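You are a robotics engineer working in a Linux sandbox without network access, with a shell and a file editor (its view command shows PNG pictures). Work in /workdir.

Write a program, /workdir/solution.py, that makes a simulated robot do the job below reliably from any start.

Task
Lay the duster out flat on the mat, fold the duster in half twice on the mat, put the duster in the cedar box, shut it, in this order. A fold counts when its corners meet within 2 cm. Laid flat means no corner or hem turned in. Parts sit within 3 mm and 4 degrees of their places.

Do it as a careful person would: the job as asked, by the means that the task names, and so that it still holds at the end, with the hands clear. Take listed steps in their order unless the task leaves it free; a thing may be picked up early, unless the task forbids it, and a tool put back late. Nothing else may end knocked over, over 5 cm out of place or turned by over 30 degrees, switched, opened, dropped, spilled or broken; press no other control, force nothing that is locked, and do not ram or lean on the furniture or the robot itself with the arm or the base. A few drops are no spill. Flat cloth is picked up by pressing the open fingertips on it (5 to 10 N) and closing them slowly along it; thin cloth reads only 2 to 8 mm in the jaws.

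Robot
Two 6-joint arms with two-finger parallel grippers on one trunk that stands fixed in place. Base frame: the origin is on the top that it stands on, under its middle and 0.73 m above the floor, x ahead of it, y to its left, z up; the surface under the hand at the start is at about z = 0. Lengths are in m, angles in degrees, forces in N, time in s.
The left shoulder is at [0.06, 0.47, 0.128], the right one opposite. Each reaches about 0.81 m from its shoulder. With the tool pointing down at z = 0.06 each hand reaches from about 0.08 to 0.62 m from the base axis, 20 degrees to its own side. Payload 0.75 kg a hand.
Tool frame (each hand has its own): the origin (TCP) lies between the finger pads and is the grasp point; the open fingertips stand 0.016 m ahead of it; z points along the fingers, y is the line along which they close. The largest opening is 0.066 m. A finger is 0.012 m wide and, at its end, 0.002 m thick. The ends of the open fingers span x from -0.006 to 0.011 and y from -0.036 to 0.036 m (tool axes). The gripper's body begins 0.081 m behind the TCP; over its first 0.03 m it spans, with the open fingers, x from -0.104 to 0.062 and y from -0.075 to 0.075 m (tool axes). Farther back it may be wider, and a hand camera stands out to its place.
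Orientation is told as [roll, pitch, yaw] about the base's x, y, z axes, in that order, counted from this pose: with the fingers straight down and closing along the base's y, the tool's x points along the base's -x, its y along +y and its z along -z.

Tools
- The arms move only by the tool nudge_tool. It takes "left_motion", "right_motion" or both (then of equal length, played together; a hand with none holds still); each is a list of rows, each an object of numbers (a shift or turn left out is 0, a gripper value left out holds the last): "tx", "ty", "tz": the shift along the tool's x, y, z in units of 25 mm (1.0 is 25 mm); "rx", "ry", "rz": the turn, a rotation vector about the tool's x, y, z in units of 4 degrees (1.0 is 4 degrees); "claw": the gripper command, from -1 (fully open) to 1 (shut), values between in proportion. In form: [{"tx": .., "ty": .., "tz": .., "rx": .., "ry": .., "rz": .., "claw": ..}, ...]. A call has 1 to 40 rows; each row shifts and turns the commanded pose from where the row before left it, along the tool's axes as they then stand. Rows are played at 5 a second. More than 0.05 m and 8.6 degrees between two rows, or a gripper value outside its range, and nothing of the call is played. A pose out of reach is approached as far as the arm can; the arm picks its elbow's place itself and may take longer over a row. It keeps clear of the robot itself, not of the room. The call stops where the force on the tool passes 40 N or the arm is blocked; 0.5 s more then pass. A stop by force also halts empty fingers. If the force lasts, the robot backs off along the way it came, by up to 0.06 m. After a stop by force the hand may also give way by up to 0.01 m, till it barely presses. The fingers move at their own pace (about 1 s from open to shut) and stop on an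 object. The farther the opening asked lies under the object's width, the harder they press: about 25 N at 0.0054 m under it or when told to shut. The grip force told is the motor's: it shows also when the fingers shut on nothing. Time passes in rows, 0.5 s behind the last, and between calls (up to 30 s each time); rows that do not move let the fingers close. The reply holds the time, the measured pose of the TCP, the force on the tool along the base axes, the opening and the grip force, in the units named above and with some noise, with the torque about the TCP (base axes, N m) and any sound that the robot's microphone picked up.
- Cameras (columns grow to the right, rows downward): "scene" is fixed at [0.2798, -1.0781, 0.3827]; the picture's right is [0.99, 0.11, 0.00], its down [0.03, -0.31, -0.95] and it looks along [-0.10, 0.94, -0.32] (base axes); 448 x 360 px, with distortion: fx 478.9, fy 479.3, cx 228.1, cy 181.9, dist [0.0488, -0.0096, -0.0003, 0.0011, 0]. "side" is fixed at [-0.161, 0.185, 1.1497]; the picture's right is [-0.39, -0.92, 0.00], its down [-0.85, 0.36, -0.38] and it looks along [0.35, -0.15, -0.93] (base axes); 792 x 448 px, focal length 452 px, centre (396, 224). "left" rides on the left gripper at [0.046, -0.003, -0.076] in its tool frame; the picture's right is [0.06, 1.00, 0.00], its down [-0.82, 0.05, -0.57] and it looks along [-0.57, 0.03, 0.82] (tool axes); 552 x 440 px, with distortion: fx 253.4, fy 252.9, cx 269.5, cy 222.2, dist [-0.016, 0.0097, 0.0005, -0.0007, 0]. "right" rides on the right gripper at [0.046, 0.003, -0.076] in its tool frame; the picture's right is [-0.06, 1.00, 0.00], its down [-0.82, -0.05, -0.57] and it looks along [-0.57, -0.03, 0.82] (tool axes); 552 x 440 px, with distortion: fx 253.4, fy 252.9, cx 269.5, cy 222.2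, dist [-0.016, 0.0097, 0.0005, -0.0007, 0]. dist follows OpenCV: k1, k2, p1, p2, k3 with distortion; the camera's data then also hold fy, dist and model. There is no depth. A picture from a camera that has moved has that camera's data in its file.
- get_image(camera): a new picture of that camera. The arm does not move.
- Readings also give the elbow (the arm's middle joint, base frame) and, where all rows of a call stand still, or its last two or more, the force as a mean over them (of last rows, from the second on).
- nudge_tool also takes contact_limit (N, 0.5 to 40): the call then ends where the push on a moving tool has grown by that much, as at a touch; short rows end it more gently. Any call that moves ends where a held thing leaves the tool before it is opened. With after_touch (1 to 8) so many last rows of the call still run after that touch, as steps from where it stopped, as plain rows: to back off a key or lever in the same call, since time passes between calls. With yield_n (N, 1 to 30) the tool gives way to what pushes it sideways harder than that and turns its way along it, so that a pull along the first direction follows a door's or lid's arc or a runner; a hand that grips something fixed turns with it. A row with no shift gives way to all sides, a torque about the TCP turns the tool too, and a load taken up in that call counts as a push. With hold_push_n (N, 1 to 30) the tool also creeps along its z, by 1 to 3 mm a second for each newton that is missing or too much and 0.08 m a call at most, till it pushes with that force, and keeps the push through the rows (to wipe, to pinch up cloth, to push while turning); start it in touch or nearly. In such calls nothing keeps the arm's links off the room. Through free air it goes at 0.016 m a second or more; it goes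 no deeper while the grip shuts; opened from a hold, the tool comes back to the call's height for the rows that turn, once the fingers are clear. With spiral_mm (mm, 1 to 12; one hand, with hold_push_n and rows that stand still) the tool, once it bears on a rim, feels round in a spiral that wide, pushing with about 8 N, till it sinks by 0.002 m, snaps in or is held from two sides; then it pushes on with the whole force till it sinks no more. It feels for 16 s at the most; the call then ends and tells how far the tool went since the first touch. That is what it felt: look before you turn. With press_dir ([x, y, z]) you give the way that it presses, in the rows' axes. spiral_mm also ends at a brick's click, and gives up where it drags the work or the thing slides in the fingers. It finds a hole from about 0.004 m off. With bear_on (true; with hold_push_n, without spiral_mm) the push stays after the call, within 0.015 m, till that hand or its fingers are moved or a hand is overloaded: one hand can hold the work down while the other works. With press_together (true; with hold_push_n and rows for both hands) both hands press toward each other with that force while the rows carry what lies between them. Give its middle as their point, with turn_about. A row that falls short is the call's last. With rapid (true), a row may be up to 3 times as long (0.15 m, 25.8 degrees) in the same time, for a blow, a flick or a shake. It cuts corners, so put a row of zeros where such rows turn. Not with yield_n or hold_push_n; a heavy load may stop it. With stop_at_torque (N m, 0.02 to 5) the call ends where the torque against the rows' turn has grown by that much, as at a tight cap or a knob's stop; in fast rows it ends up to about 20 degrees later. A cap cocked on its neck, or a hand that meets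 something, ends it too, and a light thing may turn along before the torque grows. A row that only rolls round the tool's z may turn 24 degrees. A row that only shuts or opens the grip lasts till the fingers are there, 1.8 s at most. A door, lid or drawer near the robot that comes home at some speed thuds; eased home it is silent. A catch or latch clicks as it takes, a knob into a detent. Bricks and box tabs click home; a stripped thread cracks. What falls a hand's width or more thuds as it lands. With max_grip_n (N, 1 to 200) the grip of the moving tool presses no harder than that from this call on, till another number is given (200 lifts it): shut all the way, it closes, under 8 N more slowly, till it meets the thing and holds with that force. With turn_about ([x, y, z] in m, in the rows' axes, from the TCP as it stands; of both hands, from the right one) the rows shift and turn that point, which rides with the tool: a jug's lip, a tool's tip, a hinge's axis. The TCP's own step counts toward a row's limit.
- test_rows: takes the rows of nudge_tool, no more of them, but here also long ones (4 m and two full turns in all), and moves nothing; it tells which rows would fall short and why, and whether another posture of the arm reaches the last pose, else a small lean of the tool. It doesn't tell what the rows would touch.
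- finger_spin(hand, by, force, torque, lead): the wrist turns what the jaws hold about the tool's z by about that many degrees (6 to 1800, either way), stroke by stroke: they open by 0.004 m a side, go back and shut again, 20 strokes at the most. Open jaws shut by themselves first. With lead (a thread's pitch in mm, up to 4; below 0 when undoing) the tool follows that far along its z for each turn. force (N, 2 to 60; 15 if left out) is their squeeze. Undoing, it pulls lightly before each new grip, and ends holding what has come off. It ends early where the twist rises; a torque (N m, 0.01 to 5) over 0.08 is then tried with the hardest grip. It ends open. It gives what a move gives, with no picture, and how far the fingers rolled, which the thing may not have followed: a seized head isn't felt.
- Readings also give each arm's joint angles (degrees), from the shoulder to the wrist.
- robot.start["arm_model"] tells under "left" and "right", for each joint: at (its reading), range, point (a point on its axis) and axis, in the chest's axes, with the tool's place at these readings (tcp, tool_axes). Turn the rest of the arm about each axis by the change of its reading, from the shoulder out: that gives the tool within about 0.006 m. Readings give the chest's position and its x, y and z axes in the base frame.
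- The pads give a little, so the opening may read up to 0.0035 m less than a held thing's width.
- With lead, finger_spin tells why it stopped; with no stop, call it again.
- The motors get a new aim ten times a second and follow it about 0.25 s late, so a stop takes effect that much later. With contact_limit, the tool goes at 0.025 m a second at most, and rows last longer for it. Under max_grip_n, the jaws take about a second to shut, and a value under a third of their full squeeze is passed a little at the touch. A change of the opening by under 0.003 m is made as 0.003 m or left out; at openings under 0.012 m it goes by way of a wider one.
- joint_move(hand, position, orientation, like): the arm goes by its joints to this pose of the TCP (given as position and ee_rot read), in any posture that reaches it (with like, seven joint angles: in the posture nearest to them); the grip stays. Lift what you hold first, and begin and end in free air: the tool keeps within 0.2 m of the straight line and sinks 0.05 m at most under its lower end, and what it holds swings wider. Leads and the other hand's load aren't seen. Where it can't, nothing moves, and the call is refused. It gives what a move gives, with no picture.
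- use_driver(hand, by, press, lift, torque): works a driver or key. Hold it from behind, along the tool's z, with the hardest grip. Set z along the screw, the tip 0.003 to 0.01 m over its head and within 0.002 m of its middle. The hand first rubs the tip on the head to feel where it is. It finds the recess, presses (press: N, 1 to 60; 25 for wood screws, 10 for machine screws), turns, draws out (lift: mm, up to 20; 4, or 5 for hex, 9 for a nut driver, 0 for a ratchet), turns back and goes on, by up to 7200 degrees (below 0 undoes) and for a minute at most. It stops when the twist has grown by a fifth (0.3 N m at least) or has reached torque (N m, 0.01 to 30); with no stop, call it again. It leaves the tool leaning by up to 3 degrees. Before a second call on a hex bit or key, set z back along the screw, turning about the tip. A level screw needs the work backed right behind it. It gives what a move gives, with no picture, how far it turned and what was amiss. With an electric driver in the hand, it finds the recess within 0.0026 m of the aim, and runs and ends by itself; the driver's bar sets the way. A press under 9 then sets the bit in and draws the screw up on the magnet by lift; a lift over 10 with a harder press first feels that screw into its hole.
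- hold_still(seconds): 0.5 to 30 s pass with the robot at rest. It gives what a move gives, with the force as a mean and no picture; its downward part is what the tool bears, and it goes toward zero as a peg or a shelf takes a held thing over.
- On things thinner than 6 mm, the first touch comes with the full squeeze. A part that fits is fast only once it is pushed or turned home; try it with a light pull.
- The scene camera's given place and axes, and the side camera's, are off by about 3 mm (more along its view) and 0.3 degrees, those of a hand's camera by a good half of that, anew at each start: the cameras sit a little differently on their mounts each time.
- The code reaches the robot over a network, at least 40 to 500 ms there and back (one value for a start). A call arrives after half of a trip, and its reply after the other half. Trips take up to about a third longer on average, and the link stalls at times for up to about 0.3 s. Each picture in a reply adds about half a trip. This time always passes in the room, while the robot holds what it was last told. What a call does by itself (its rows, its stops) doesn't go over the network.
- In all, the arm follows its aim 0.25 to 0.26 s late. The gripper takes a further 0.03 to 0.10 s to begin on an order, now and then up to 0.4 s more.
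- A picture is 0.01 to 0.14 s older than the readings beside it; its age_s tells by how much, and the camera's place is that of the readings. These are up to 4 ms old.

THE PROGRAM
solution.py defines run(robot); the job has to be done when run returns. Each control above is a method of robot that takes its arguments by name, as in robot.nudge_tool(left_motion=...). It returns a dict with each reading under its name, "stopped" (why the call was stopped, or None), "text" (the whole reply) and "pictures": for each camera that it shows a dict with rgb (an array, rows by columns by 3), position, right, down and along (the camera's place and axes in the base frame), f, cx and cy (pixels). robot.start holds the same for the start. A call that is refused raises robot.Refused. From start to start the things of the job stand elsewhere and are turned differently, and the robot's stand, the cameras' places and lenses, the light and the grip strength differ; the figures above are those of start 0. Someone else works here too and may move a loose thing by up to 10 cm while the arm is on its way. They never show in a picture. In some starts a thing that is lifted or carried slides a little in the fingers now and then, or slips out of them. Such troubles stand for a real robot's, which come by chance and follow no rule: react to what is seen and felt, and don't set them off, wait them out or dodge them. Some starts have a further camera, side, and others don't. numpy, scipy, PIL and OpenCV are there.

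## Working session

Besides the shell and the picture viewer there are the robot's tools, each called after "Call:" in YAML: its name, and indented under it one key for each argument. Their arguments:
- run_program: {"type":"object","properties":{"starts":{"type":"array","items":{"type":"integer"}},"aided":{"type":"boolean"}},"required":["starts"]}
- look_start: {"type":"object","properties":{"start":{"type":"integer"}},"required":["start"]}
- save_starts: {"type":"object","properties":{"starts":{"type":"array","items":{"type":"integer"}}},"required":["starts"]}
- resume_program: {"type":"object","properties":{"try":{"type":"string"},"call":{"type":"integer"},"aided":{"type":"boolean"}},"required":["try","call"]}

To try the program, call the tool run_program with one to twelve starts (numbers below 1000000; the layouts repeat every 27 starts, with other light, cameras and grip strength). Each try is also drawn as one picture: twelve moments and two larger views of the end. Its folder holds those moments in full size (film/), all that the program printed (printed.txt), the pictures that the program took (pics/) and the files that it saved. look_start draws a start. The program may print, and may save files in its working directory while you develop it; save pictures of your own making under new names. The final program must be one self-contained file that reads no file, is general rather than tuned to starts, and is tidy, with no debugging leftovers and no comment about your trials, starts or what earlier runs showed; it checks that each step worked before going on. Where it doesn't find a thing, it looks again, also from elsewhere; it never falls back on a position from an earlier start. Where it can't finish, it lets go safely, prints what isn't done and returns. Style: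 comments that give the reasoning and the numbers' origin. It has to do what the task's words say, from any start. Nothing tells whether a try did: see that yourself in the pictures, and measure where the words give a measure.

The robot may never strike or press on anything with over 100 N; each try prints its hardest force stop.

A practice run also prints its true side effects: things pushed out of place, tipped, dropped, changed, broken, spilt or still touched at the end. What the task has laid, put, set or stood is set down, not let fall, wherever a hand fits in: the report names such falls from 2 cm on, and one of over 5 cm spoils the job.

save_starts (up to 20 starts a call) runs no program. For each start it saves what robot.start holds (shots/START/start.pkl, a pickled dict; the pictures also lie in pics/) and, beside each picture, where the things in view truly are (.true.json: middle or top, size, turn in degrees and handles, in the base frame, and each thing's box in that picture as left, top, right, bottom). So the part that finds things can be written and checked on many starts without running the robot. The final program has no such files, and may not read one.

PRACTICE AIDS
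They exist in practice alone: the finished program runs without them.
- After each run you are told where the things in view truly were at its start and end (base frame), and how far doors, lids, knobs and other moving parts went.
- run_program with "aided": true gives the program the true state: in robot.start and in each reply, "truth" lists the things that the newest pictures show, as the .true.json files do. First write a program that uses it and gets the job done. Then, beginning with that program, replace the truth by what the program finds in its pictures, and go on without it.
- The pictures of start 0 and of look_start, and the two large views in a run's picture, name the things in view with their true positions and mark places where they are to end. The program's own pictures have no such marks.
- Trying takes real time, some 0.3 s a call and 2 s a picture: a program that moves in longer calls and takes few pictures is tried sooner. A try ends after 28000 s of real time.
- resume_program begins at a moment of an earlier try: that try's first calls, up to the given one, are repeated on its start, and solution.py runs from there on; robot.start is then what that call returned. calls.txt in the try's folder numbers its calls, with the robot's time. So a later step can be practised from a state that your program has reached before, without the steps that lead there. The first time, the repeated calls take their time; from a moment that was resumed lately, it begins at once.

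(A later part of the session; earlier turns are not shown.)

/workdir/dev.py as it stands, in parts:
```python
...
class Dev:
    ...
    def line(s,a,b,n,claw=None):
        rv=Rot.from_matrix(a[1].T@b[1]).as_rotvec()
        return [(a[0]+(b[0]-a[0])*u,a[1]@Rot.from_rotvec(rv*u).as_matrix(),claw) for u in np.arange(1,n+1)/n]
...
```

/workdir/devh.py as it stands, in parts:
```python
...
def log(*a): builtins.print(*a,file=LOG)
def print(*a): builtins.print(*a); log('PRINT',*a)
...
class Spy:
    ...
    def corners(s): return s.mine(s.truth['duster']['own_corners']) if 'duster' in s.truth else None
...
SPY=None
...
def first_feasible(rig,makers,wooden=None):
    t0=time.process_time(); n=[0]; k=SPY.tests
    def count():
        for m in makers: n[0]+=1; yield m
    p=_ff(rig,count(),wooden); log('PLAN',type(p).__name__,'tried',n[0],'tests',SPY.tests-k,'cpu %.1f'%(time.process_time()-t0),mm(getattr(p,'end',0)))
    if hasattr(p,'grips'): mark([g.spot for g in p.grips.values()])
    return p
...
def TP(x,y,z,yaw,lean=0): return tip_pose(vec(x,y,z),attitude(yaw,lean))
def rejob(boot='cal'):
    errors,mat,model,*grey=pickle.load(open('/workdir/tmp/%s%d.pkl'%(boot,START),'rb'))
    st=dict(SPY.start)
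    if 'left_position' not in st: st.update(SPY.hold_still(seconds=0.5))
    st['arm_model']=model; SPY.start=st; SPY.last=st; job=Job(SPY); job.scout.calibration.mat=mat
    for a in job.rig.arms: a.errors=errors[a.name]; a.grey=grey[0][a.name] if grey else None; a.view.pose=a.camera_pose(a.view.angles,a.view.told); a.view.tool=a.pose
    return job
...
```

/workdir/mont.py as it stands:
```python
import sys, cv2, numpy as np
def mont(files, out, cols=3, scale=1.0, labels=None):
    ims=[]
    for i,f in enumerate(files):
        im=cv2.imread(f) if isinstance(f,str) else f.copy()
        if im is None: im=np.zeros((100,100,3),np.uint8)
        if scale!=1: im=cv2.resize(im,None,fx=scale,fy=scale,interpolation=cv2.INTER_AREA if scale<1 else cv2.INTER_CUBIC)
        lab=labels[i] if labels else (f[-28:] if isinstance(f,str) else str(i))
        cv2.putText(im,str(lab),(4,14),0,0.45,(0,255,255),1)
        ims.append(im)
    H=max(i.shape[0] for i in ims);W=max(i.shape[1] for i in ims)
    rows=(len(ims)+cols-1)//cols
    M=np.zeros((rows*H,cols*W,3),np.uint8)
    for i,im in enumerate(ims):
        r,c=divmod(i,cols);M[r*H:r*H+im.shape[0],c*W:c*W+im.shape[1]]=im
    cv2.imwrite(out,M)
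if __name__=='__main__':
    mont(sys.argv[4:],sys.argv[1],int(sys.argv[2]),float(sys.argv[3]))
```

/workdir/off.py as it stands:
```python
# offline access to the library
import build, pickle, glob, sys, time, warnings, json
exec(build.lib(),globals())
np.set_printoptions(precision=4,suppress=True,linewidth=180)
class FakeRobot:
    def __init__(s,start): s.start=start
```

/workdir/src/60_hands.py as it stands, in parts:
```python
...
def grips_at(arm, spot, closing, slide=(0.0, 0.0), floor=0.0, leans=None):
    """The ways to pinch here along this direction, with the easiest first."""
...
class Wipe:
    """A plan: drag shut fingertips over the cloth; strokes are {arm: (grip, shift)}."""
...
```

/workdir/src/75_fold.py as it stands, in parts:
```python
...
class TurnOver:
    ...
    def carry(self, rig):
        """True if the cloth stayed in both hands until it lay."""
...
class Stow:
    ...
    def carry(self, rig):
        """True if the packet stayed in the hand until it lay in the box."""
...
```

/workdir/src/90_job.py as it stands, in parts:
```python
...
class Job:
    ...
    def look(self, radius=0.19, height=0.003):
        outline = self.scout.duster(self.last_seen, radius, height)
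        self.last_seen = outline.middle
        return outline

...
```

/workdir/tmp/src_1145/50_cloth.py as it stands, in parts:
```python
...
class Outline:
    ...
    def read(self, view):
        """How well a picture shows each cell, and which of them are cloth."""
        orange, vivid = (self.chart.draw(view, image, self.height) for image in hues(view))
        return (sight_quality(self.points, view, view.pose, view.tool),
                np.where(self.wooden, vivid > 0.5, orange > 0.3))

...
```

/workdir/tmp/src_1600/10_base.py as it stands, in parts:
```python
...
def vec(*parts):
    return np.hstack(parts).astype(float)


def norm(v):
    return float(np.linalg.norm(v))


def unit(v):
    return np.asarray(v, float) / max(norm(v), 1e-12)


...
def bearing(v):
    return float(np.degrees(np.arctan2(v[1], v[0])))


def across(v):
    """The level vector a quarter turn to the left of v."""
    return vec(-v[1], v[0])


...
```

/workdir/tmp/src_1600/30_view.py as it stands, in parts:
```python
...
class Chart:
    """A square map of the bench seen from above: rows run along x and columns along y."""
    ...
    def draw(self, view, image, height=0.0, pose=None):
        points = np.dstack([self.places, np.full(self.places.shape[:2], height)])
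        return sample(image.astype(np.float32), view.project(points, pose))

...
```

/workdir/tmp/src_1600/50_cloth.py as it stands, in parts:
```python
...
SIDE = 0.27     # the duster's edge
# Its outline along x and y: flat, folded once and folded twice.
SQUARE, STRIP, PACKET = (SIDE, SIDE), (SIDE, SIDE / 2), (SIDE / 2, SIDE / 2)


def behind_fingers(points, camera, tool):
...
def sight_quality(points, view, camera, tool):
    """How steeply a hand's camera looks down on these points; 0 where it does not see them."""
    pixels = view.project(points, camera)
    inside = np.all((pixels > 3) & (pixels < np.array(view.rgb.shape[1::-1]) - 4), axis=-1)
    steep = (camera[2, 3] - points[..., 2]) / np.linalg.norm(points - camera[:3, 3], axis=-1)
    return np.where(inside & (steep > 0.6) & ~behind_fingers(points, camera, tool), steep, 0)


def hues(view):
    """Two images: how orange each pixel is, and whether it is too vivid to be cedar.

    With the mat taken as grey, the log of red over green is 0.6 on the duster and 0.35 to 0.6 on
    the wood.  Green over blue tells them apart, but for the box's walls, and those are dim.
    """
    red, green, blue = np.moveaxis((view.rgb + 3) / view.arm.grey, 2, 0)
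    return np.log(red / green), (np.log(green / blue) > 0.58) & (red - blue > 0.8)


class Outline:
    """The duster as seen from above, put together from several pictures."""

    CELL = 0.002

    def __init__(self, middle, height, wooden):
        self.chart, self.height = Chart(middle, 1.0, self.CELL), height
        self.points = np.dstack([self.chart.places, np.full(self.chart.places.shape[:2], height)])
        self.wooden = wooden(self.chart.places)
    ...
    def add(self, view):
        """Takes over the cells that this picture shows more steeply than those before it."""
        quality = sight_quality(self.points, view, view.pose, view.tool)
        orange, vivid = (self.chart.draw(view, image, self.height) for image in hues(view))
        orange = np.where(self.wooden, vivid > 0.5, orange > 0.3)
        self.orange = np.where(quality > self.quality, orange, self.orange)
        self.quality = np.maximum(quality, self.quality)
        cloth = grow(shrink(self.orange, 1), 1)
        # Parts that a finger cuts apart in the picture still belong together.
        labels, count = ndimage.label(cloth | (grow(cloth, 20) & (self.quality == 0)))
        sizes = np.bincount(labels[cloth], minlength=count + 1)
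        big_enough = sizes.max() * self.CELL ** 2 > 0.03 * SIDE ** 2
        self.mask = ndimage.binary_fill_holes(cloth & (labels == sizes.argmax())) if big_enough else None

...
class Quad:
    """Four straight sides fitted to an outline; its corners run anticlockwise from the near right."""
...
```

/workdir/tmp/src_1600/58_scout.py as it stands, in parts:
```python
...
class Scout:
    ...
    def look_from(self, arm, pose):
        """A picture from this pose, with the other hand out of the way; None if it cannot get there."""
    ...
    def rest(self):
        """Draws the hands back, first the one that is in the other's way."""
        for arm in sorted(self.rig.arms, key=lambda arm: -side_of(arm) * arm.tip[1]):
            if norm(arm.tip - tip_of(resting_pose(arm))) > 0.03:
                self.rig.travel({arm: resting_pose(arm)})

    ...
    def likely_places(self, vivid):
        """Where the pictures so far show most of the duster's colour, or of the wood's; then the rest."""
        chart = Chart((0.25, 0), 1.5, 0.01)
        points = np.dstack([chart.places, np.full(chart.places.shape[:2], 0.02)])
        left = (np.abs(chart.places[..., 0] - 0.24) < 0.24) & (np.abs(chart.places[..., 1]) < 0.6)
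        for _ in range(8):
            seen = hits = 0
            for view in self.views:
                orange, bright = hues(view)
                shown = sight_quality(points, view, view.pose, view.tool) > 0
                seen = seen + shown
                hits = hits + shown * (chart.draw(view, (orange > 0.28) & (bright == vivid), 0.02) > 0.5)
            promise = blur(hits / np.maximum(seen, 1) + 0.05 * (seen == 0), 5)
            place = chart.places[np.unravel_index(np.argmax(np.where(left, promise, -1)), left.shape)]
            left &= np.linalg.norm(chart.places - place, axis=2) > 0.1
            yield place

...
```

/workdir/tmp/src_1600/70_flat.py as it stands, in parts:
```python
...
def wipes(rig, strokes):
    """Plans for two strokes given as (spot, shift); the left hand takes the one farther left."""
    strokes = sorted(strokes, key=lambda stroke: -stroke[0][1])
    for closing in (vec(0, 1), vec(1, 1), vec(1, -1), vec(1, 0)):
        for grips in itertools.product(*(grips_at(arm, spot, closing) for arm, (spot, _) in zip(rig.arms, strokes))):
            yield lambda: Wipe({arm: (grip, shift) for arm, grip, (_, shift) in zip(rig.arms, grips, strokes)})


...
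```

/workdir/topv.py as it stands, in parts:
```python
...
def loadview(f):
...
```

View /workdir/tmp/a.png

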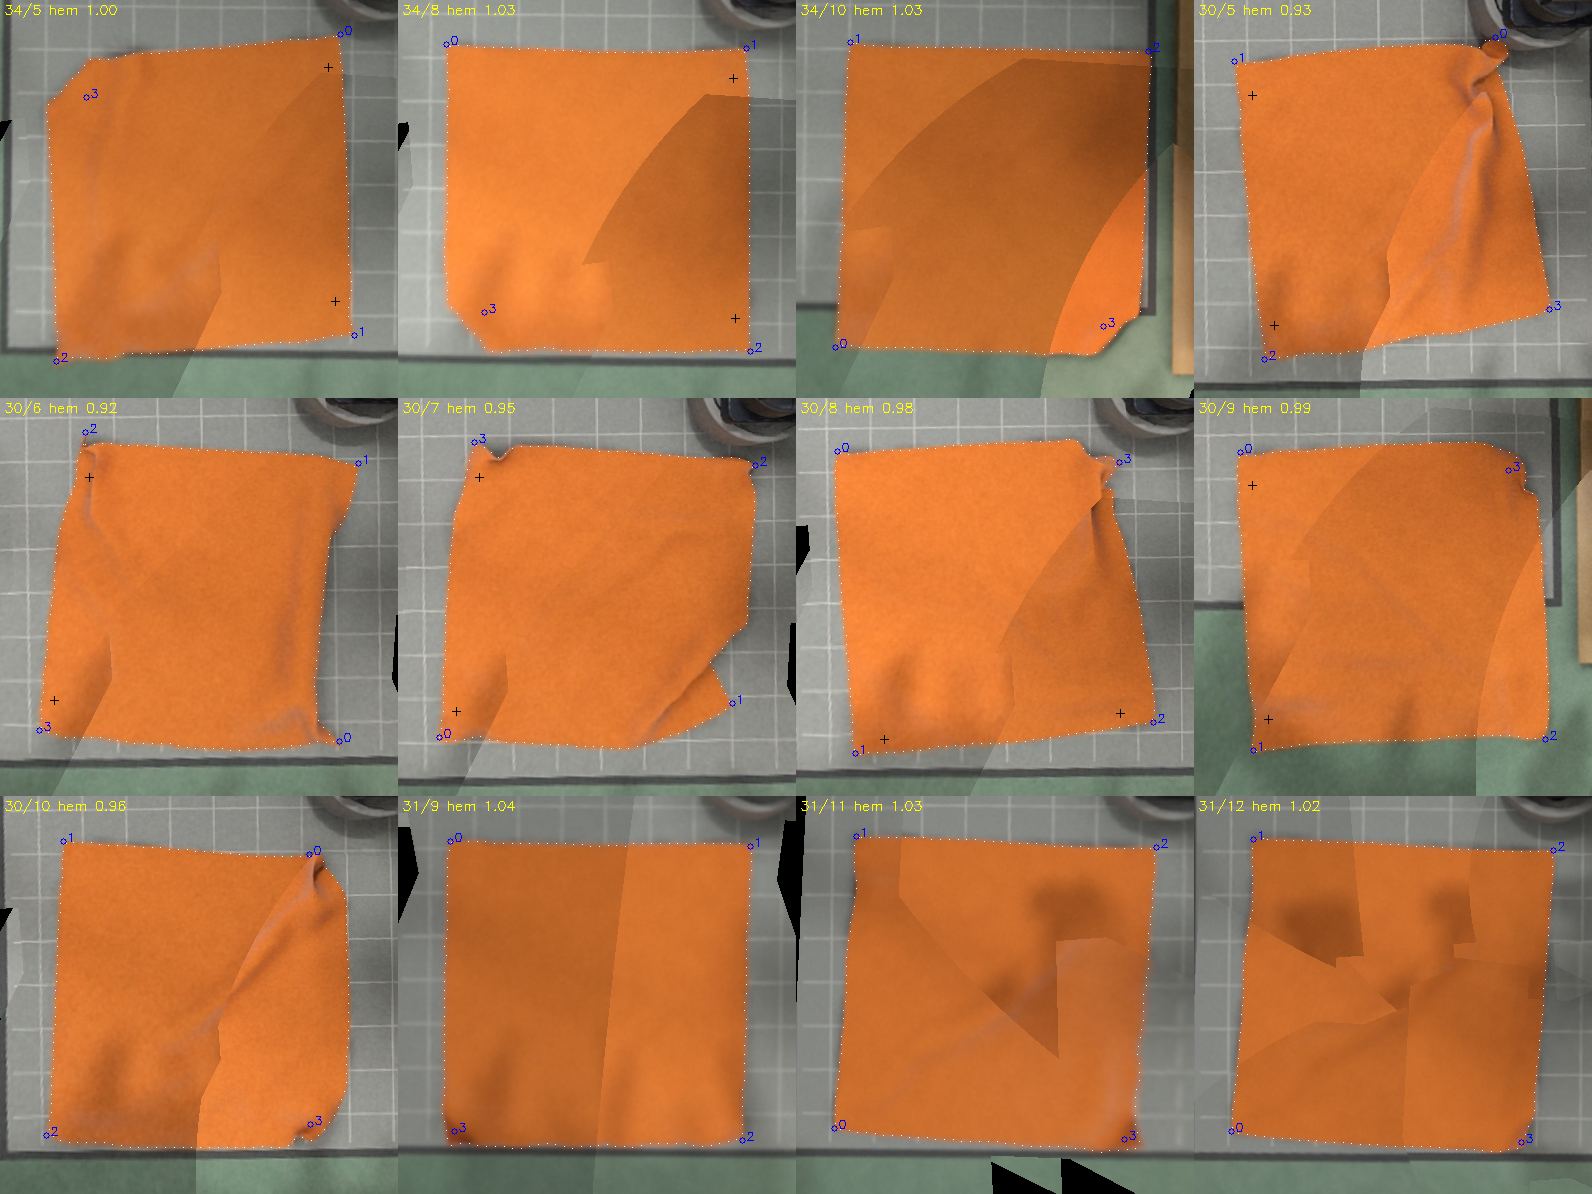

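```bash
cd /workdir && grep -v " look \| test " runs/060_start30/log.txt | sed -n '/^QUAD 7/,/^QUAD 8/p' | cut -c1-250; echo; grep -v " look \| test " runs/060_start34/log.txt | sed -n '/^QUAD 7/,/^QUAD 8/p' | cut -c1-250
```

```text
QUAD 7 hem t300 #176 open 0.95 mid [186, -131] sides [268, 255, 268, 277] diag [367, 387] blunt [14, 0, 31, 11] tip [100, 104, 171, 105] stray 24 true sides [267, 217, 256, 269] diag [378, 333] open 0.93 top 0.02 z[1, 6, 5, 1]
HEMS [(1.2, 268, -6), (2.0, 250, -93), (2.6, 263, 96), (6.6, 218, 174)]
 #177 t302.8 r 9 [0.2684, -0.2751, 0.2092] [1.9, 3.0, 45.7] F [6.6, 6.5, 4.1] w 0.0659 0.1   
PLAN Lay tried 3 tests 1 cpu 2.1 [87, -142]
 #179 t308.8 l 16 [0.0749, -0.2294, 0.0445] [-5.1, -37.6, -97.5] F [-0.8, 2.8, 3.7] w 0.0441 0.0   
 #179 t308.8 r 16 [0.2907, -0.2727, 0.0447] [4.2, -35.5, 79.6] F [1.9, 0.4, 3.8] w 0.0441 0.2   
 #180 t309.8 l 2 [0.0768, -0.2343, 0.0464] [-5.4, -38.3, -97.0] F [-3.0, 27.2, -0.7] w 0.0441 0.0   
 #180 t309.8 r 2 [0.2915, -0.2702, 0.0444] [4.9, -36.4, 77.4] F [5.3, 0.7, 1.2] w 0.0441 0.2   
 #181 t311.5 l 6 [0.0779, -0.2364, 0.0404] [-5.5, -38.8, -96.9] F [0.13, -3.45, 4.19] w 0.0441 0.1   
 #181 t311.5 r 6 [0.2928, -0.2694, 0.0337] [4.6, -36.8, 77.6] F [2.18, -0.18, 5.02] w 0.0441 0.0   
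 #182 t313.1 l 5 [0.0782, -0.2363, 0.0283] [-5.3, -39.3, -96.7] F [1.06, -11.73, 5.83] w 0.0441 0.0   
 #182 t313.1 r 5 [0.2937, -0.2682, 0.0237] [4.5, -37.2, 77.3] F [2.98, -0.66, 8.14] w 0.0441 0.0   
 #183 t314.5 l 4 [0.0782, -0.2363, 0.0283] [-5.4, -39.3, -96.7] F [0.76, -10.21, 6.37] w 0.0441 0.1   
 #183 t314.5 r 4 [0.2939, -0.2679, 0.0237] [4.4, -37.3, 77.3] F [1.39, -1.59, 10.61] w 0.0441 0.0   
 #184 t315.9 l 4 [0.0783, -0.2364, 0.0282] [-5.1, -39.6, -96.9] F [0.59, -9.59, 6.65] w 0.0441 0.0   
 #185 t317.2 l 4 [0.0783, -0.236, 0.0282] [-5.0, -39.4, -97.1] F [-2.4, 21.08, 4.57] w 0.0441 0.1   
 #186 t318.6 l 4 [0.0783, -0.2361, 0.0282] [-5.0, -39.4, -97.1] F [-0.49, 3.82, 7.46] w 0.0441 0.0   
 #187 t320.0 l 4 [0.0783, -0.2362, 0.0281] [-5.0, -39.5, -97.1] F [-0.43, 6.48, 8.14] w 0.0441 0.1   
 #188 t321.3 l 4 [0.0783, -0.2363, 0.0281] [-5.0, -39.5, -97.1] F [-0.71, 6.31, 7.97] w 0.0441 0.1   
 #189 t328.9 l 11 [0.0954, -0.2403, 0.0286] [-5.2, -39.9, -96.8] F [-2.82, 15.65, 6.69] w 0.0113 22.9   
 #189 t328.9 r 11 [0.2766, -0.2651, 0.0237] [4.2, -37.2, 77.4] F [5.48, 0.26, 6.81] w 0.0039 4.9   
 #190 t334.2 l 23 [0.4517, -0.0523, 0.2744] [37.9, 18.3, -170.7] F [9.1, -11.7, 6.8] w 0.0113 22.9   
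 #190 t334.2 r 23 [0.4544, -0.2371, 0.276] [1.2, 3.1, -2.5] F [-15.7, -8.6, -11.2] w 0.0027 4.0   
 #191 t335.4 l 3 [0.4516, -0.0523, 0.2741] [37.9, 18.4, -170.7] F [2.22, -2.83, 1.19] w 0.0113 22.8   
 #191 t335.4 r 3 [0.4546, -0.2371, 0.2762] [1.2, 3.1, -2.5] F [-15.71, -8.83, -10.88] w 0.0027 3.5   
 #192 t337.5 l 7 [0.1074, -0.0588, 0.0366] [2.1, -18.7, -175.9] F [3.5, -16.4, -3.4] w 0.0047 5.3 {'rapid': True}  
 #192 t337.5 r 7 [0.1133, -0.2424, 0.0494] [-0.7, 18.1, -4.7] F [2.2, 2.7, 4.8] w 0.0031 3.6 {'rapid': True}  
 #193 t338.9 l 4 [0.0929, -0.0603, 0.025] [2.9, -20.6, -175.5] F [3.4, -9.9, 4.0] w 0.0043 3.9   
 #193 t338.9 r 4 [0.0937, -0.24, 0.0274] [-0.9, 20.0, -5.0] F [2.5, 1.4, 8.3] w 0.0031 3.3   
ACT hem True [43, 31] t339 #193
 #194 t340.1 l 3 [0.0929, -0.0603, 0.0247] [2.9, -20.6, -175.5] F [2.8, -5.2, 4.9] w 0.0043 3.6   
 #194 t340.1 r 3 [0.0926, -0.2397, 0.0242] [-0.7, 19.9, -5.1] F [2.5, 1.5, 9.8] w 0.0031 3.9   
 #195 t342.5 l 9 [0.0886, -0.0436, 0.0235] [3.9, -20.8, -175.7] F [3.0, -15.2, 6.3] w 0.0445 0.4 {'hold_push_n': 3.5}  
 #195 t342.5 r 9 [0.0883, -0.2574, 0.0212] [-0.7, 20.3, -5.4] F [3.5, 9.7, 10.7] w 0.0433 0.0 {'hold_push_n': 3.5}  
 #196 t344.3 l 6 [0.0839, -0.0364, 0.1103] [1.1, -21.7, -175.7] F [-0.9, -0.9, -6.5] w 0.0441 0.0   
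 #196 t344.3 r 6 [0.0848, -0.266, 0.1201] [-2.4, 21.2, -4.3] F [-1.3, -0.1, -8.0] w 0.0437 0.0   
 #197 t345.3 l 2 [0.0839, -0.0367, 0.1109] [1.2, -21.7, -175.8] F [0.26, 0.18, -6.94] w 0.0441 0.0   
 #200 t350.2 l 19 [0.2701, 0.2563, 0.2163] [-3.8, -2.3, -47.3] F [7.4, -8.0, 2.3] w 0.0659 0.0   
 #200 t350.2 r 19 [0.0998, -0.1694, 0.31] [-2.5, 12.5, -4.0] F [-2.1, -8.0, -8.6] w 0.0659 0.0   
 #203 t352.8 r 7 [0.2283, -0.0131, 0.2412] [-2.2, 12.4, -3.8] F [-8.3, -19.3, -10.0] w 0.0659 0.1   
QUAD 8 hem t353 #204 open 0.98 mid [188, -143] sides [275, 280, 265, 244] diag [387, 365] blunt [6, 4, 10, 17] tip [113, 106, 127, 102] stray 13 true sides [274, 272, 238, 256] diag [378, 356] open 0.95 top 0.017 z[1, 7, 1, 1]

QUAD 7 hem t340 #179 open 1.02 mid [289, -141] sides [273, 274, 272, 272] diag [382, 390] blunt [27, 3, 2, 4] tip [164, 97, 105, 105] stray 20 true sides [273, 276, 244, 243] diag [392, 337] open 0.99 top 0.008 z[1, 4, 3, 1]
HEMS [(0.4, 269, 89), (0.6, 267, 178), (2.9, 231, 0), (2.9, 231, -91)]
 #180 t344.1 r 9 [0.2721, -0.2685, 0.2124] [2.4, 1.4, 46.9] F [7.1, 7.0, 4.5] w 0.066 0.1   
PLAN Lay tried 6 tests 1 cpu 3.0 [86, -148]
 #182 t353.1 l 22 [0.4024, -0.0004, 0.0457] [0.8, -23.7, -89.2] F [-1.0, 1.2, 2.7] w 0.0437 0.1   
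 #182 t353.1 r 22 [0.1932, -0.0261, 0.0453] [-3.3, 24.8, -95.3] F [0.5, 2.0, 5.5] w 0.044 0.1   
 #183 t354.4 l 2 [0.3942, -0.0087, 0.0398] [0.6, -23.6, -90.3] F [-11.9, 13.6, 0.6] w 0.0437 0.1   
 #183 t354.4 r 2 [0.1873, -0.0218, 0.043] [-3.0, 25.3, -94.8] F [-2.2, -6.5, 1.7] w 0.044 0.0   
 #184 t356.5 l 6 [0.3954, -0.0105, 0.0309] [0.5, -23.8, -90.3] F [-3.71, 5.03, 3.14] w 0.0437 0.0   
 #184 t356.5 r 6 [0.1882, -0.0186, 0.0326] [-2.9, 25.7, -94.9] F [0.5, 0.7, 4.46] w 0.044 0.1   
 #185 t358.4 l 5 [0.3966, -0.0129, 0.0209] [0.7, -24.1, -90.4] F [0.83, -1.29, 4.51] w 0.0437 0.1   
 #185 t358.4 r 5 [0.1875, -0.0181, 0.021] [-2.8, 25.8, -94.8] F [0.97, 2.24, 4.6] w 0.044 0.1   
 #186 t360.1 l 4 [0.3966, -0.013, 0.0201] [0.8, -24.2, -90.5] F [1.97, -2.53, 4.83] w 0.0437 0.1   
 #186 t360.1 r 4 [0.1878, -0.0178, 0.0191] [-2.8, 25.8, -94.8] F [0.67, 1.03, 5.32] w 0.0437 0.0   
 #187 t361.8 l 4 [0.3967, -0.0133, 0.0192] [0.8, -24.3, -90.4] F [0.62, -0.41, 5.98] w 0.0437 0.1   
 #187 t361.8 r 4 [0.1879, -0.0175, 0.0189] [-2.8, 26.0, -94.7] F [1.01, 1.93, 6.29] w 0.0437 0.0   
 #188 t363.5 l 4 [0.397, -0.0139, 0.0192] [0.9, -24.6, -90.3] F [2.87, -3.2, 6.55] w 0.0437 0.1   
 #188 t363.5 r 4 [0.1878, -0.0169, 0.0187] [-2.7, 26.1, -94.8] F [-0.16, -1.02, 7.98] w 0.0437 0.0   
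 #189 t365.2 l 4 [0.397, -0.0138, 0.0191] [0.8, -24.6, -90.3] F [3.22, -3.51, 7.75] w 0.0437 0.1   
 #189 t365.2 r 4 [0.1878, -0.0166, 0.0186] [-2.7, 26.3, -94.6] F [-1.31, -3.99, 9.37] w 0.044 0.0   
 #190 t373.1 l 11 [0.379, -0.0157, 0.0194] [0.9, -25.2, -90.5] F [7.94, -9.54, 6.41] w 0.0028 4.4   
 #190 t373.1 r 11 [0.2064, -0.0177, 0.0191] [-2.3, 26.6, -94.7] F [-2.51, -5.24, 9.58] w 0.0037 2.4   
 #191 t378.4 l 21 [0.4507, -0.0451, 0.2772] [-33.8, -22.1, 8.2] F [-12.6, 16.1, -9.6] w 0.0028 4.2   
 #191 t378.4 r 21 [0.4567, -0.2329, 0.2793] [2.5, 2.3, -1.3] F [-16.7, -7.0, -11.2] w 0.0022 20.4   
 #192 t380.0 l 3 [0.4508, -0.0452, 0.277] [-33.8, -22.1, 8.2] F [-12.62, 15.29, -9.39] w 0.0028 4.3   
 #192 t380.0 r 3 [0.4569, -0.2329, 0.2793] [2.5, 2.3, -1.3] F [-16.07, -6.42, -10.99] w 0.0022 20.9   
 #193 t382.3 l 7 [0.1218, -0.0564, 0.0401] [0.0, 13.9, 1.7] F [4.4, -25.5, -2.0] w 0.0034 5.7 {'rapid': True}  
 #193 t382.3 r 7 [0.1165, -0.2347, 0.0529] [2.1, 17.5, -3.6] F [1.0, 6.4, 3.2] w 0.0022 21.0 {'rapid': True}  
 #194 t383.9 l 4 [0.1002, -0.0578, 0.026] [-1.0, 16.0, 1.6] F [2.1, -9.8, 2.7] w 0.0031 5.0   
 #194 t383.9 r 4 [0.0945, -0.235, 0.0321] [1.7, 19.7, -4.4] F [1.2, 4.3, 4.2] w 0.0022 21.1   
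ACT hem True [31, 22] t384 #194
 #195 t385.4 l 3 [0.1, -0.0576, 0.0212] [-1.2, 16.0, 1.5] F [0.2, -3.3, 3.9] w 0.0031 5.0   
 #195 t385.4 r 3 [0.0943, -0.2349, 0.0219] [1.7, 19.8, -4.5] F [1.4, 4.3, 5.0] w 0.0022 21.1   
 #196 t388.1 l 9 [0.0962, -0.0394, 0.0181] [-1.5, 16.3, 1.6] F [2.6, -21.3, 6.4] w 0.0425 0.1 {'hold_push_n': 3.5}  
 #196 t388.1 r 9 [0.0924, -0.252, 0.0199] [2.3, 19.7, -4.4] F [3.0, 13.4, 9.8] w 0.0422 0.0 {'hold_push_n': 3.5}  
 #197 t390.3 l 6 [0.0969, -0.0311, 0.1043] [1.7, 16.3, 2.4] F [-0.4, -0.8, -6.7] w 0.044 0.0   
 #197 t390.3 r 6 [0.0874, -0.2618, 0.1182] [0.2, 20.6, -3.9] F [0.1, -0.2, -6.8] w 0.0437 0.0   
 #198 t391.6 l 2 [0.0968, -0.0313, 0.1051] [1.7, 16.3, 2.4] F [0.33, -2.1, -6.17] w 0.044 0.0   
 #198 t391.6 r 2 [0.0873, -0.2619, 0.1191] [0.2, 20.6, -3.8] F [0.52, 0.74, -7.21] w 0.0437 0.1   
 #201 t395.8 l 10 [0.275, 0.2703, 0.215] [1.5, 0.8, -48.9] F [6.9, -7.5, 3.0] w 0.066 0.1   
 #201 t395.8 r 10 [0.0958, -0.1658, 0.308] [-1.3, 12.7, -1.4] F [-2.5, -8.7, -7.6] w 0.0657 0.0   
 #204 t399.4 r 7 [0.2358, -0.0106, 0.2343] [-1.3, 12.4, -1.3] F [-9.2, -19.6, -10.5] w 0.0657 0.0   
QUAD 8 hem t399 #205 open 1.03 mid [204, -140] sides [273, 275, 270, 273] diag [388, 384] blunt [0, 27, 3, 4] tip [105, 161, 105, 97] stray 19 true sides [272, 275, 243, 246] diag [392, 337] open 0.99 top 0.007 z[1, 1, 5, 2]
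```

```bash
cd /workdir && sed -n '1,/^class Turn/p' tmp/f2h.py | cut -c1-260 | head -40; cat allv.py; cat > tmp/seg.py <<'E'
from topv import *
import sys
for run,n in (('runs/060_start33',None),):
    fs=sorted(glob.glob(run+'/look*.pkl'))
    for f in fs[12:30:3]:
        v=loadview(f); print(f[-7:-4],v.arm.name,v.arm.grey,np.percentile(v.raw.reshape(-1,3),[50,90],axis=0).tolist())
E
python3 tmp/seg.py; cat topv.py
```

```text
def loadquad(run,n):
    o=pickle.load(open('/workdir/runs/%s/out%03d.pkl'%(run,n),'rb')); q=Quad.__new__(Quad); q.corners=o['quad']; q.middle=q.corners.mean(0); return q
C0=[None]
def state(tag,cam='scene'):
    shot(cam,tag); c=SPY.corners()
    if C0[0] is None: C0[0]=c
    c0=C0[0]; o=np.lexsort((c0[:,2].round(3),(c0[:,0]>c0[:,0].mean())))
    rig=SPY.job.rig
    log('STATE',tag,SPY.now(),'w',mm([a.width*10 for a in rig.arms]),'moved',mm((c-c0)[o]),'gaps',gaps())
def close_jaws(rig,grips,bite,to=0.0):
    aims = {arm: arm.aim for arm in grips}
    for _ in range(5):
        now = min(bite, max(arm.width for arm in grips))
        openings = vec(np.linspace(now, to, 2 + int((now-to) / 0.005))[1:], to, to)
        closed = (bite - np.maximum(openings - 0.003, 0.003)) / 2
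        if not rig.play({arm: [(shifted(aims[arm], vec(grip.slide, 0) * way), opening) for way, opening in zip(closed, openings)] for arm, grip in grips.items()}): break
def finish(job,plan):
    rig=job.rig
    rig.follow(plan.up,speed=0.12); state('hung'); rig.follow(plan.down,speed=0.12); state('laid')
    rig.jaws(rig.arms,0.03,rows=4); rise(rig,rig.arms); state('free')
def touch(rig, grips, push):
    def sink(shifts, shares):
        rig.play({arm: [(shifted(arm.aim, shift * share), None) for share in shares] + [(None, None)] * 3 for arm, shift in shifts.items()})
    sink({arm: UP * (grip.floor + 0.014 - arm.tip[2]) for arm, grip in grips.items()}, (0.4, 0.8, 1.0))
    idle = {arm: arm.force[2] for arm in grips}
    sink({arm: vec(0.8 * (grip.spot - arm.tip[:2]), grip.touch_height() - 0.001 - arm.tip[2]) for arm, grip in grips.items()}, (0.6, 1.0))
    for _ in range(6):
        missing = {arm: (push[arm] if isinstance(push,dict) else push) - arm.force[2] + idle[arm] for arm in grips}
        if max(missing.values()) < 2: break
        sink({arm: -UP * min(lack / 2000, 0.005) for arm, lack in missing.items() if lack >= 2}, (0.5,1.0,))
def unload(rig,arms,up=0.002):
    rig.play({a:[(between(a.aim,shifted(a.pose,UP*up),s),None) for s in (0.5,1,1,1)] for a in arms})
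def edge_views(job,xs=(0.21,0.29),y=None):
    rig=job.rig; c=SPY.corners(); y=c[:,1].min() if y is None else y
    for x in xs:
        rig.travel({rig.right:TP(x,y-0.02,0.03,90,40)}); shot('right','edge')
def flip(job,g,bite,q,drag=0.07,back=0.012,low=0.012):
    """g: shut grips at the far end"""
    rig=job.rig; u=unit(q.at(1,0.5)-q.at(0,0.5))
    def at(d,z): return {a:tip_pose(vec(gr.spot+u*d,z),gr.R) for a,gr in g.items()}
import sys,glob,pickle,cv2,numpy as np
# allv.py RUN cols width [first] [last]
fs=sorted(glob.glob('/workdir/runs/%s*/look*.pkl'%sys.argv[1])); cols=int(sys.argv[2]); w=int(sys.argv[3])
if len(sys.argv)>4: fs=[f for f in fs if int(f[-7:-4]) in set(eval(sys.argv[4]))]
ims=[]
for f in fs:
    o=pickle.load(open(f,'rb')); im=cv2.resize(cv2.imdecode(o['pic']['rgb'],1)[...,::-1],(w,int(w*0.8)),interpolation=cv2.INTER_AREA).copy()
    cv2.putText(im,f.split('/')[-2][-7:]+' '+f[-7:-4]+' '+o['cam']+' '+o['tag'],(3,14),0,0.45,(0,255,255),1); ims.append(im)
ims+=[ims[0]*0]*(-len(ims)%cols)
cv2.imwrite('/workdir/tmp/a.png',np.vstack([np.hstack(ims[i:i+cols]) for i in range(0,len(ims),cols)]))
013 right [215.5529 228.6133 231.6712] [[159.0, 186.0, 168.0], [253.0, 249.0, 246.0]]
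016 right [215.5529 228.6133 231.6712] [[159.0, 184.0, 157.0], [234.0, 243.0, 233.0]]
019 right [215.5529 228.6133 231.6712] [[170.0, 155.0, 92.0], [255.0, 218.0, 213.0]]
022 right [215.5529 228.6133 231.6712] [[144.0, 163.0, 118.0], [254.0, 219.0, 212.0]]
025 right [215.5529 228.6133 231.6712] [[185.0, 169.0, 100.0], [255.0, 236.0, 231.0]]
028 left [161.1647 171.5668 170.8847] [[113.0, 127.0, 99.0], [215.0, 164.0, 151.0]]
from off import *
from mont import mont
def loadview(f):
    d=pickle.load(open(f,'rb')); pic=dict(d['pic'])
    if pic['rgb'].ndim<3: pic['rgb']=cv2.imdecode(pic['rgb'],cv2.IMREAD_COLOR)
    run=f.rsplit('/',1)[0]; s=int(run.split('start')[-1])
    st=dict(d['read']); st['arm_model']=d.get('model') or START(s)['arm_model']
    for k in('chest position','chest axes'):
        if k not in st: st[k]=START(s)[k]
    arm=None
    if d['cam'] in('left','right'):
        arm=Arm(d['cam'],st)
        if d['errors']: arm.errors=d['errors'][d['cam']]
        if d.get('grey'): arm.grey=d['grey'][d['cam']]
    v=View(pic,arm); v.raw=pic['rgb']; v.d=d
    return v
_c={}
def START(s):
    if s not in _c: _c[s]=pickle.load(open('shots/%d/start.pkl'%(s if s<40 else s%27),'rb'))
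    return _c[s]
def mine(d,P):
    m=d['mat']; return (np.asarray(P,float)-[0.158,-0.131,0])@(spin('z',wrap(bearing(m[:3,0]),90))).T+m[:3,3]
if __name__=='__main__':
    mont([loadview(f).raw[...,::-1].copy() for f in sys.argv[3:]],'tmp/a.png',int(sys.argv[1]),float(sys.argv[2]),[f.split('start')[-1][:-4] for f in sys.argv[3:]])
```

```bash
cd /workdir && cat > tmp/seg.py <<'E'
from topv import *
import sys
ims=[];labs=[]
for d in sorted(glob.glob('runs/060_start*')+glob.glob('runs/049_start*')):
    H=np.zeros((200,260)); g=None
    for f in sorted(glob.glob(d+'/out*.pkl'))[:6]:
        o=pickle.load(open(f,'rb'))
        for n in o['looks']:
            v=loadview('%s/look%03d.pkl'%(d,n))
            if v.arm.grey is None: continue
            ch=Chart(o['rim'].mean(0),0.5,0.002); P=np.dstack([ch.places,np.full(ch.places.shape[:2],0.003)])
            q=(sight_quality(P,v,v.pose,v.tool)>0)&(P[...,1]<0.07); c=(ch.draw(v,v.rgb,0.003)[q]+3)/v.arm.grey; g=v.arm.grey
            H+=np.histogram2d(np.log(c[:,1]/c[:,2]),np.log(c[:,0]/c[:,1]),bins=(200,260),range=((-0.4,1.6),(-0.5,1.3)))[0]
    im=cv2.applyColorMap((255*np.log1p(H)/np.log1p(H.max()+1)).astype(np.uint8)[::-1],cv2.COLORMAP_JET)
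    x=lambda a:int((a+0.5)/1.8*260); y=lambda b:199-int((b+0.4)/2*200)
    cv2.line(im,(x(0.3),0),(x(0.3),199),(255,255,255)); cv2.line(im,(x(0.55+0.4),y(-0.4)),(x(0.55-1.05),y(1.05)),(0,255,255))
    ims.append(im); labs.append(d[-2:]+' %s'%(None if g is None else g.astype(int)))
mont(ims,'tmp/a.png',6,1,labs)
E
python3 tmp/seg.py
```

```text
(no output)
```

View /workdir/tmp/a.png

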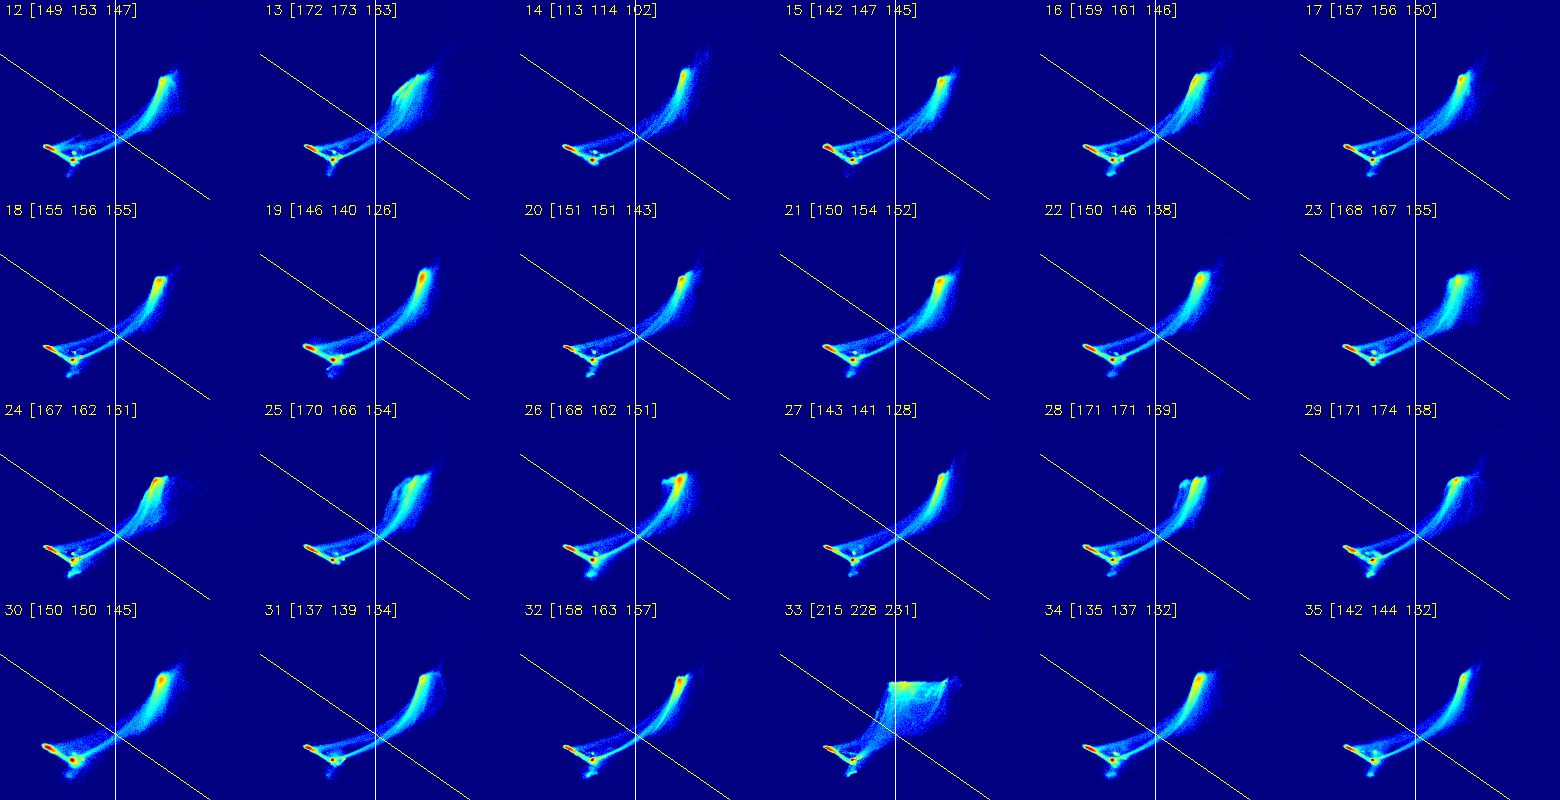

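```bash
cd /workdir && cat src/55_box.py src/80_lid.py; grep -n "hues(" src/*.py
```

```text
# ---------------------------------------------------------------- seeing the box and its lid

# Measured on the parts.  Heights count from the bench; box and lid stand on a board 11 mm thick.
BOX_OUTER, BOX_INNER = 0.194, 0.180
BOX_FLOOR, BOX_RIM = 0.017, 0.059
LID_ON_BOARD, LID_ON_BOX = 0.022, 0.064     # the height of the lid's upper face
KNOB_HEIGHT, KNOB_WIDTH = 0.018, 0.0255


def log_colours(view, darkest=0.3):
    """Log of red, green and blue; NaN where the black fingers are in the way."""
    brightest = view.rgb.max(2)
    black = grow(shrink(brightest < darkest * np.percentile(brightest, 80), 4), 7)
    return np.where(black[..., None], np.nan, np.log(view.rgb + 6)).astype(np.float32)


def colours_at(view, colours, places, height):
    return sample(colours, view.project(np.dstack([places, np.full(places.shape[:2], height)])))


def contrast(inner, outer):
    """How unlike two log colours are; hue counts more than brightness, which shadows change."""
    step = inner - outer
    return np.sqrt(step.mean(-1) ** 2 + 9 * (step[..., 0] - step[..., 1]) ** 2)


def edge_offsets(view, colours, places, normals, height, reach, strength_of=contrast, probes=(-0.001, 0.001)):
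    """How far along each normal the strongest edge lies (NaN if none does), and which are in view."""
    offsets = np.arange(-reach, reach + 1e-6, 0.00025)
    strength = strength_of(*(colours_at(view, colours, places[:, None] + normals[:, None] * (offsets[:, None] + by),
                                        height) for by in probes))
    in_view = np.isfinite(strength).all(1)
    strength = np.nan_to_num(strength)
    peak, most = strength.argmax(1), strength.max(1)
    weights = np.clip(strength - 0.7 * most[:, None], 1e-9, None)
    weights *= np.abs(np.arange(len(offsets)) - peak[:, None]) < 6
    seen = in_view & (most > 0.06) & (peak > 0) & (peak < len(offsets) - 1)
    return np.where(seen, weights @ offsets / weights.sum(1), np.nan), in_view


def robust_fit(A, offsets):
    """Solves A x = offsets in spite of stray edges; tells which rows agree within 1 mm."""
    seen = np.isfinite(offsets)
    if seen.sum() < 12:
        return np.zeros(A.shape[1]), seen & False
    x = least_squares(lambda x: A[seen] @ x - 1000 * offsets[seen], np.zeros(A.shape[1]),
                      loss="cauchy", f_scale=0.5).x / 1000
    return x, np.abs(A @ x - offsets) < 0.001


def square_marks(size, yaw):
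    """Points along a square's sides, and their outward normals."""
    normals = np.repeat([heading(yaw + 90 * side) for side in range(4)], 25, axis=0)
    along = np.tile(np.linspace(-0.45, 0.45, 25), 4) * size
    return normals * size / 2 + normals[:, ::-1] * [-1, 1] * along[:, None], normals, along


def search_square(view, height, sizes, knob):
    """The middle and yaw of the wooden square that fits best, by sliding it over top views."""
    colours, cell, best = log_colours(view), 0.002, (0.0, None, None)
    run = round(min(sizes) / cell)
    for yaw in range(0, 90, 3):
        grid = Chart((0, 0), 0.6, cell).places @ spin("z", yaw)[:2, :2].T + view.pose[:2, 3]
        top, sides = colours_at(view, colours, grid, height), []
        for axis in (0, 1):
            edges = np.nan_to_num(contrast(np.roll(top, 1, axis), np.roll(top, -1, axis)))
            lines = cv2.blur(np.minimum(edges, 0.3), (run, 1) if axis == 0 else (1, run))
            sides += [np.roll(lines, round(sign * size / 2 / cell), axis) for size in sizes for sign in (1, -1)]
        wood = np.nan_to_num(top[..., 0] - top[..., 1]) > 0.2
        score = np.sqrt(np.maximum(sides, 0)).mean(0) * (cv2.blur(wood.astype(np.float32), (run, run)) > 0.4)
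        if knob and wood.any():
            red = colours_at(view, colours, grid, height + KNOB_HEIGHT)[..., 0]
            red = np.nan_to_num(red, nan=np.median(top[..., 0][wood]))
            score *= cv2.blur(red, (31, 31)) - cv2.blur(red, (9, 9)) > 0.1
        if score.max() > best[0]:
            best = (score.max(), grid[np.unravel_index(score.argmax(), score.shape)], yaw)
    return best[1:]


def box_in(view):
    """The open box's middle and yaw, from the inner edge of its rim; None if it does not show."""
    middle, yaw = search_square(view, BOX_RIM, (BOX_OUTER, BOX_INNER), knob=False)
    if middle is None:
        return None
    for reach in (0.009, 0.004, 0.003):
        places, normals, along = square_marks(BOX_INNER, yaw)
        # The rim's top is lighter than the wall inside.
        offsets, in_view = edge_offsets(view, log_colours(view), middle + places, normals, BOX_RIM, reach,
                                        lambda wall, rim: (rim - wall).mean(-1))
        change, agree = robust_fit(np.c_[normals, -along, np.ones(len(along))], offsets)
        middle, yaw = middle + change[:2], yaw + np.degrees(change[2])
    sound = agree.reshape(4, -1).sum(1).min() >= 5 and agree.sum() > 0.7 * in_view.sum() and abs(change[3]) < 0.0025
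    return (middle, wrap(yaw, 90)) if sound else None


def knob_in(view, middle, height):
    """The middle of the dark knob on a lid at this height; None if it is not near 'middle'."""
    normals = np.array([heading(angle) for angle in range(0, 360, 6)])
    colours = log_colours(view, darkest=0)      # the knob is nearly as dark as the fingers
    for reach in (0.009, 0.004, 0.002):
        # The head's rounded edge shows as a dark line, which its shadow does not displace.
        offsets, _ = edge_offsets(view, colours, middle + normals * KNOB_WIDTH / 2, normals, height + KNOB_HEIGHT, reach,
                                  lambda top, edge, lid: (np.minimum(top, lid) - edge).mean(-1), (-0.002, 0, 0.002))
        change, agree = robust_fit(normals, offsets)
        middle = middle + change
    return middle if agree.mean() > 0.45 else None


def lid_in(view, height):
    """The lid's middle, its yaw and how far it lies above this height; None if it does not show."""
    middle, yaw = search_square(view, height, (BOX_OUTER,), knob=True)
    middle = None if middle is None else knob_in(view, middle, height)
    if middle is None:
        return None
    for reach in (0.007, 0.004):
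        places, normals, along = square_marks(BOX_OUTER, yaw)
        # Each side may be off by itself: the board's edge, or the lid's flank, shows right beside it.
        offsets, _ = edge_offsets(view, log_colours(view), middle + places, normals, height, reach)
        change, agree = robust_fit(np.c_[np.repeat(np.eye(4), 25, axis=0), -along], offsets)
        yaw += np.degrees(change[4])
    # A lid that lies higher is nearer to the camera and looks larger.
    rise = change[:4].mean() / (BOX_OUTER / 2) * (view.pose[2, 3] - height)
    return (middle, wrap(yaw, 90), rise) if agree.sum() >= 35 else None
# ---------------------------------------------------------------- the lid

class Shut:
    """A plan: the left hand takes the lid by its knob and sets it into the box's mouth."""

    def __init__(self, arm, lid, height, box, hand_yaw):
        self.arm = arm
        self.lid = pose_of(vec(lid[0], height), spin("z", lid[1]))
        self.seat = pose_of(vec(box[0], LID_ON_BOX), spin("z", lid[1] + wrap(box[1] - lid[1], 90)))
        self.grasp = tip_pose(vec(lid[0], height + 0.003), attitude(hand_yaw))

    def way(self, held):
        """The hand's poses for a lid that lies at 'held' in its axes; the lid's plug clears the rim."""
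        return [pose_of(vec(lid[:2, 3], height), lid[:3, :3]) @ inverse(held)
                for lid, height in ((self.lid, 0.1), (self.seat, 0.1), (self.seat, LID_ON_BOX))]

    def before(self):
        return {self.arm: shifted(self.grasp, 0.035 * UP)}

    def stages(self, rig):
        return approach(rig, self.before()) + [{self.arm: pose}
                                               for pose in [self.grasp] + self.way(inverse(self.grasp) @ self.lid)]

    def holds_knob(self):
        return abs(self.arm.width - KNOB_WIDTH) < 0.004

    def take(self, rig):
        """Where the lid then lies in the hand's axes; None if the knob was not there."""
        arm = self.arm
        come_to(rig, self.before(), 0.05)
        # The hand's camera sees the knob to the last, in case the lid has been moved meanwhile.
        knob = knob_in(rig.look(arm), self.lid[:2, 3], self.lid[2, 3])
        if knob is None or norm(knob - self.lid[:2, 3]) > 0.004:
            return None
        rig.sink_toward(arm, self.grasp, (0.015, 0.005, 0.0))
        rig.jaws([arm], 0.0, rows=6)
        if not self.holds_knob():
            return None
        held = inverse(arm.pose) @ self.lid
        held[1, 3] = 0.0                    # the jaws centre the knob between them
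        return held

    def carry(self, rig):
        arm, held = self.arm, self.take(rig)
        if held is not None:
            *high, seat = self.way(held)
            if not rig.move({arm: high}, speed=0.11) and self.holds_knob():
                rig.sink_toward(arm, seat, (0.022, 0.016, 0.012, 0.009))
            self.set_down(rig)
        rig.jaws([arm], 0.05, rows=4)
        rise(rig, [arm], 0.13)

    def set_down(self, rig):
        """Sinks in steps of 2.5 mm until the lid is borne by what is under it."""
        arm, idle = self.arm, None
        while self.holds_knob() and tip_of(arm.aim)[2] > LID_ON_BOARD - 0.005:
            rig.play({arm: [(shifted(arm.aim, -0.0025 * UP), None)] + [(None, None)] * 3})
            idle = arm.force[2] if idle is None else min(idle, arm.force[2])
            if arm.force[2] > idle + 4.5:
                break
src/50_cloth.py:26:def hues(view):
src/50_cloth.py:52:        orange, vivid = (self.chart.draw(view, image, self.height) for image in hues(view))
src/58_scout.py:97:                orange, bright = hues(view)
src/75_fold.py:96:        cloth = chart.draw(view, (hues(view)[0] > 0.3) & (view.rgb[..., 0] > 0.4 * view.arm.grey[0]), 0.002) > 0.5
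```

```bash
cd /workdir && python3 - <<'E'
p='src/50_cloth.py'; s=open(p).read()
a=s.index('def hues('); b=s.index('class Outline')
s=s[:a]+'''def hues(view):
    """Two images: whether each pixel is orange, and whether it is too vivid to be cedar.

    With the mat taken as grey, the log of red over blue is 1.4 on the duster, and still 1.1 where
    its red is overexposed.  Green over blue tells it from the wood, but for the box's dim walls.
    """
    red, green, blue = np.moveaxis((view.rgb + 3) / view.arm.grey, 2, 0)
    bright = (red - blue > 0.8) | (view.rgb[..., 0] > 245)
    return np.log(red / blue), (np.log(green / blue) > 0.58) & bright


'''.replace("whether each pixel is orange","how orange each pixel is")+s[b:]
s=s.replace("vivid > 0.5, orange > 0.3)","vivid > 0.5, orange > ORANGE)")
s=s.replace("(SIDE / 2, SIDE / 2)\n","(SIDE / 2, SIDE / 2)\nORANGE = 0.55   # what hues() gives halfway across its edge\n")
open(p,'w').write(s)
E
sed -i 's/(orange > 0.28)/(orange > ORANGE)/' src/58_scout.py; sed -i 's/hues(view)\[0\] > 0.3)/hues(view)[0] > ORANGE)/' src/75_fold.py
cat > tmp/cornh.py <<'E'
exec(open('/workdir/tmp/f2h.py').read())
def worst(q):
    i=int(np.argmax(q.blunt)); return i,q.corners[i],unit(q.middle-q.corners[i])
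def one_wipe(job,spot,shift,hold_at=None):
    rig=job.rig; job.scout.rest()
    if hold_at is None:
        makers=(lambda: Wipe({arm:(g,shift)}) for arm in sorted(rig.arms,key=lambda a:norm(spot-a.shoulder[:2])) for cl in (shift,across(shift)) for g in grips_at(arm,spot,cl))
    else: makers=wipes(rig,[(spot,shift),(hold_at,vec(0,0))])
    plan=first_feasible(rig,makers,job.scout.wooden); plan.carry(rig)
def close_up(job,c,inw):
    rig=job.rig; p=c-0.03*inw
    for yaw in (bearing(inw),bearing(inw)-40,bearing(inw)+40):
        if job.scout.look_from(rig.right,TP(p[0],p[1],0.03,yaw,40)) is not None: return
E
cat > exp.py <<'E'
exec(open('/workdir/tmp/cornh.py').read())
def main():
    job=rejob(); rig=job.rig; SPY.kind='x'
    job.last_seen=vec(0.21,-0.14); q=Quad(job.look()); i,c,inw=worst(q)
    close_up(job,c+0.02*inw,inw)
    one_wipe(job,c+(q.blunt[i]+0.008)*inw,0.05*inw); q=Quad(job.look())
    close_up(job,c+0.03*inw,inw)
    one_wipe(job,c+0.09*inw,-0.095*inw,c+0.26*inw); q=Quad(job.look())
E
python3 build.py 99 devh.py exp.py
```

```text
(no output)
```

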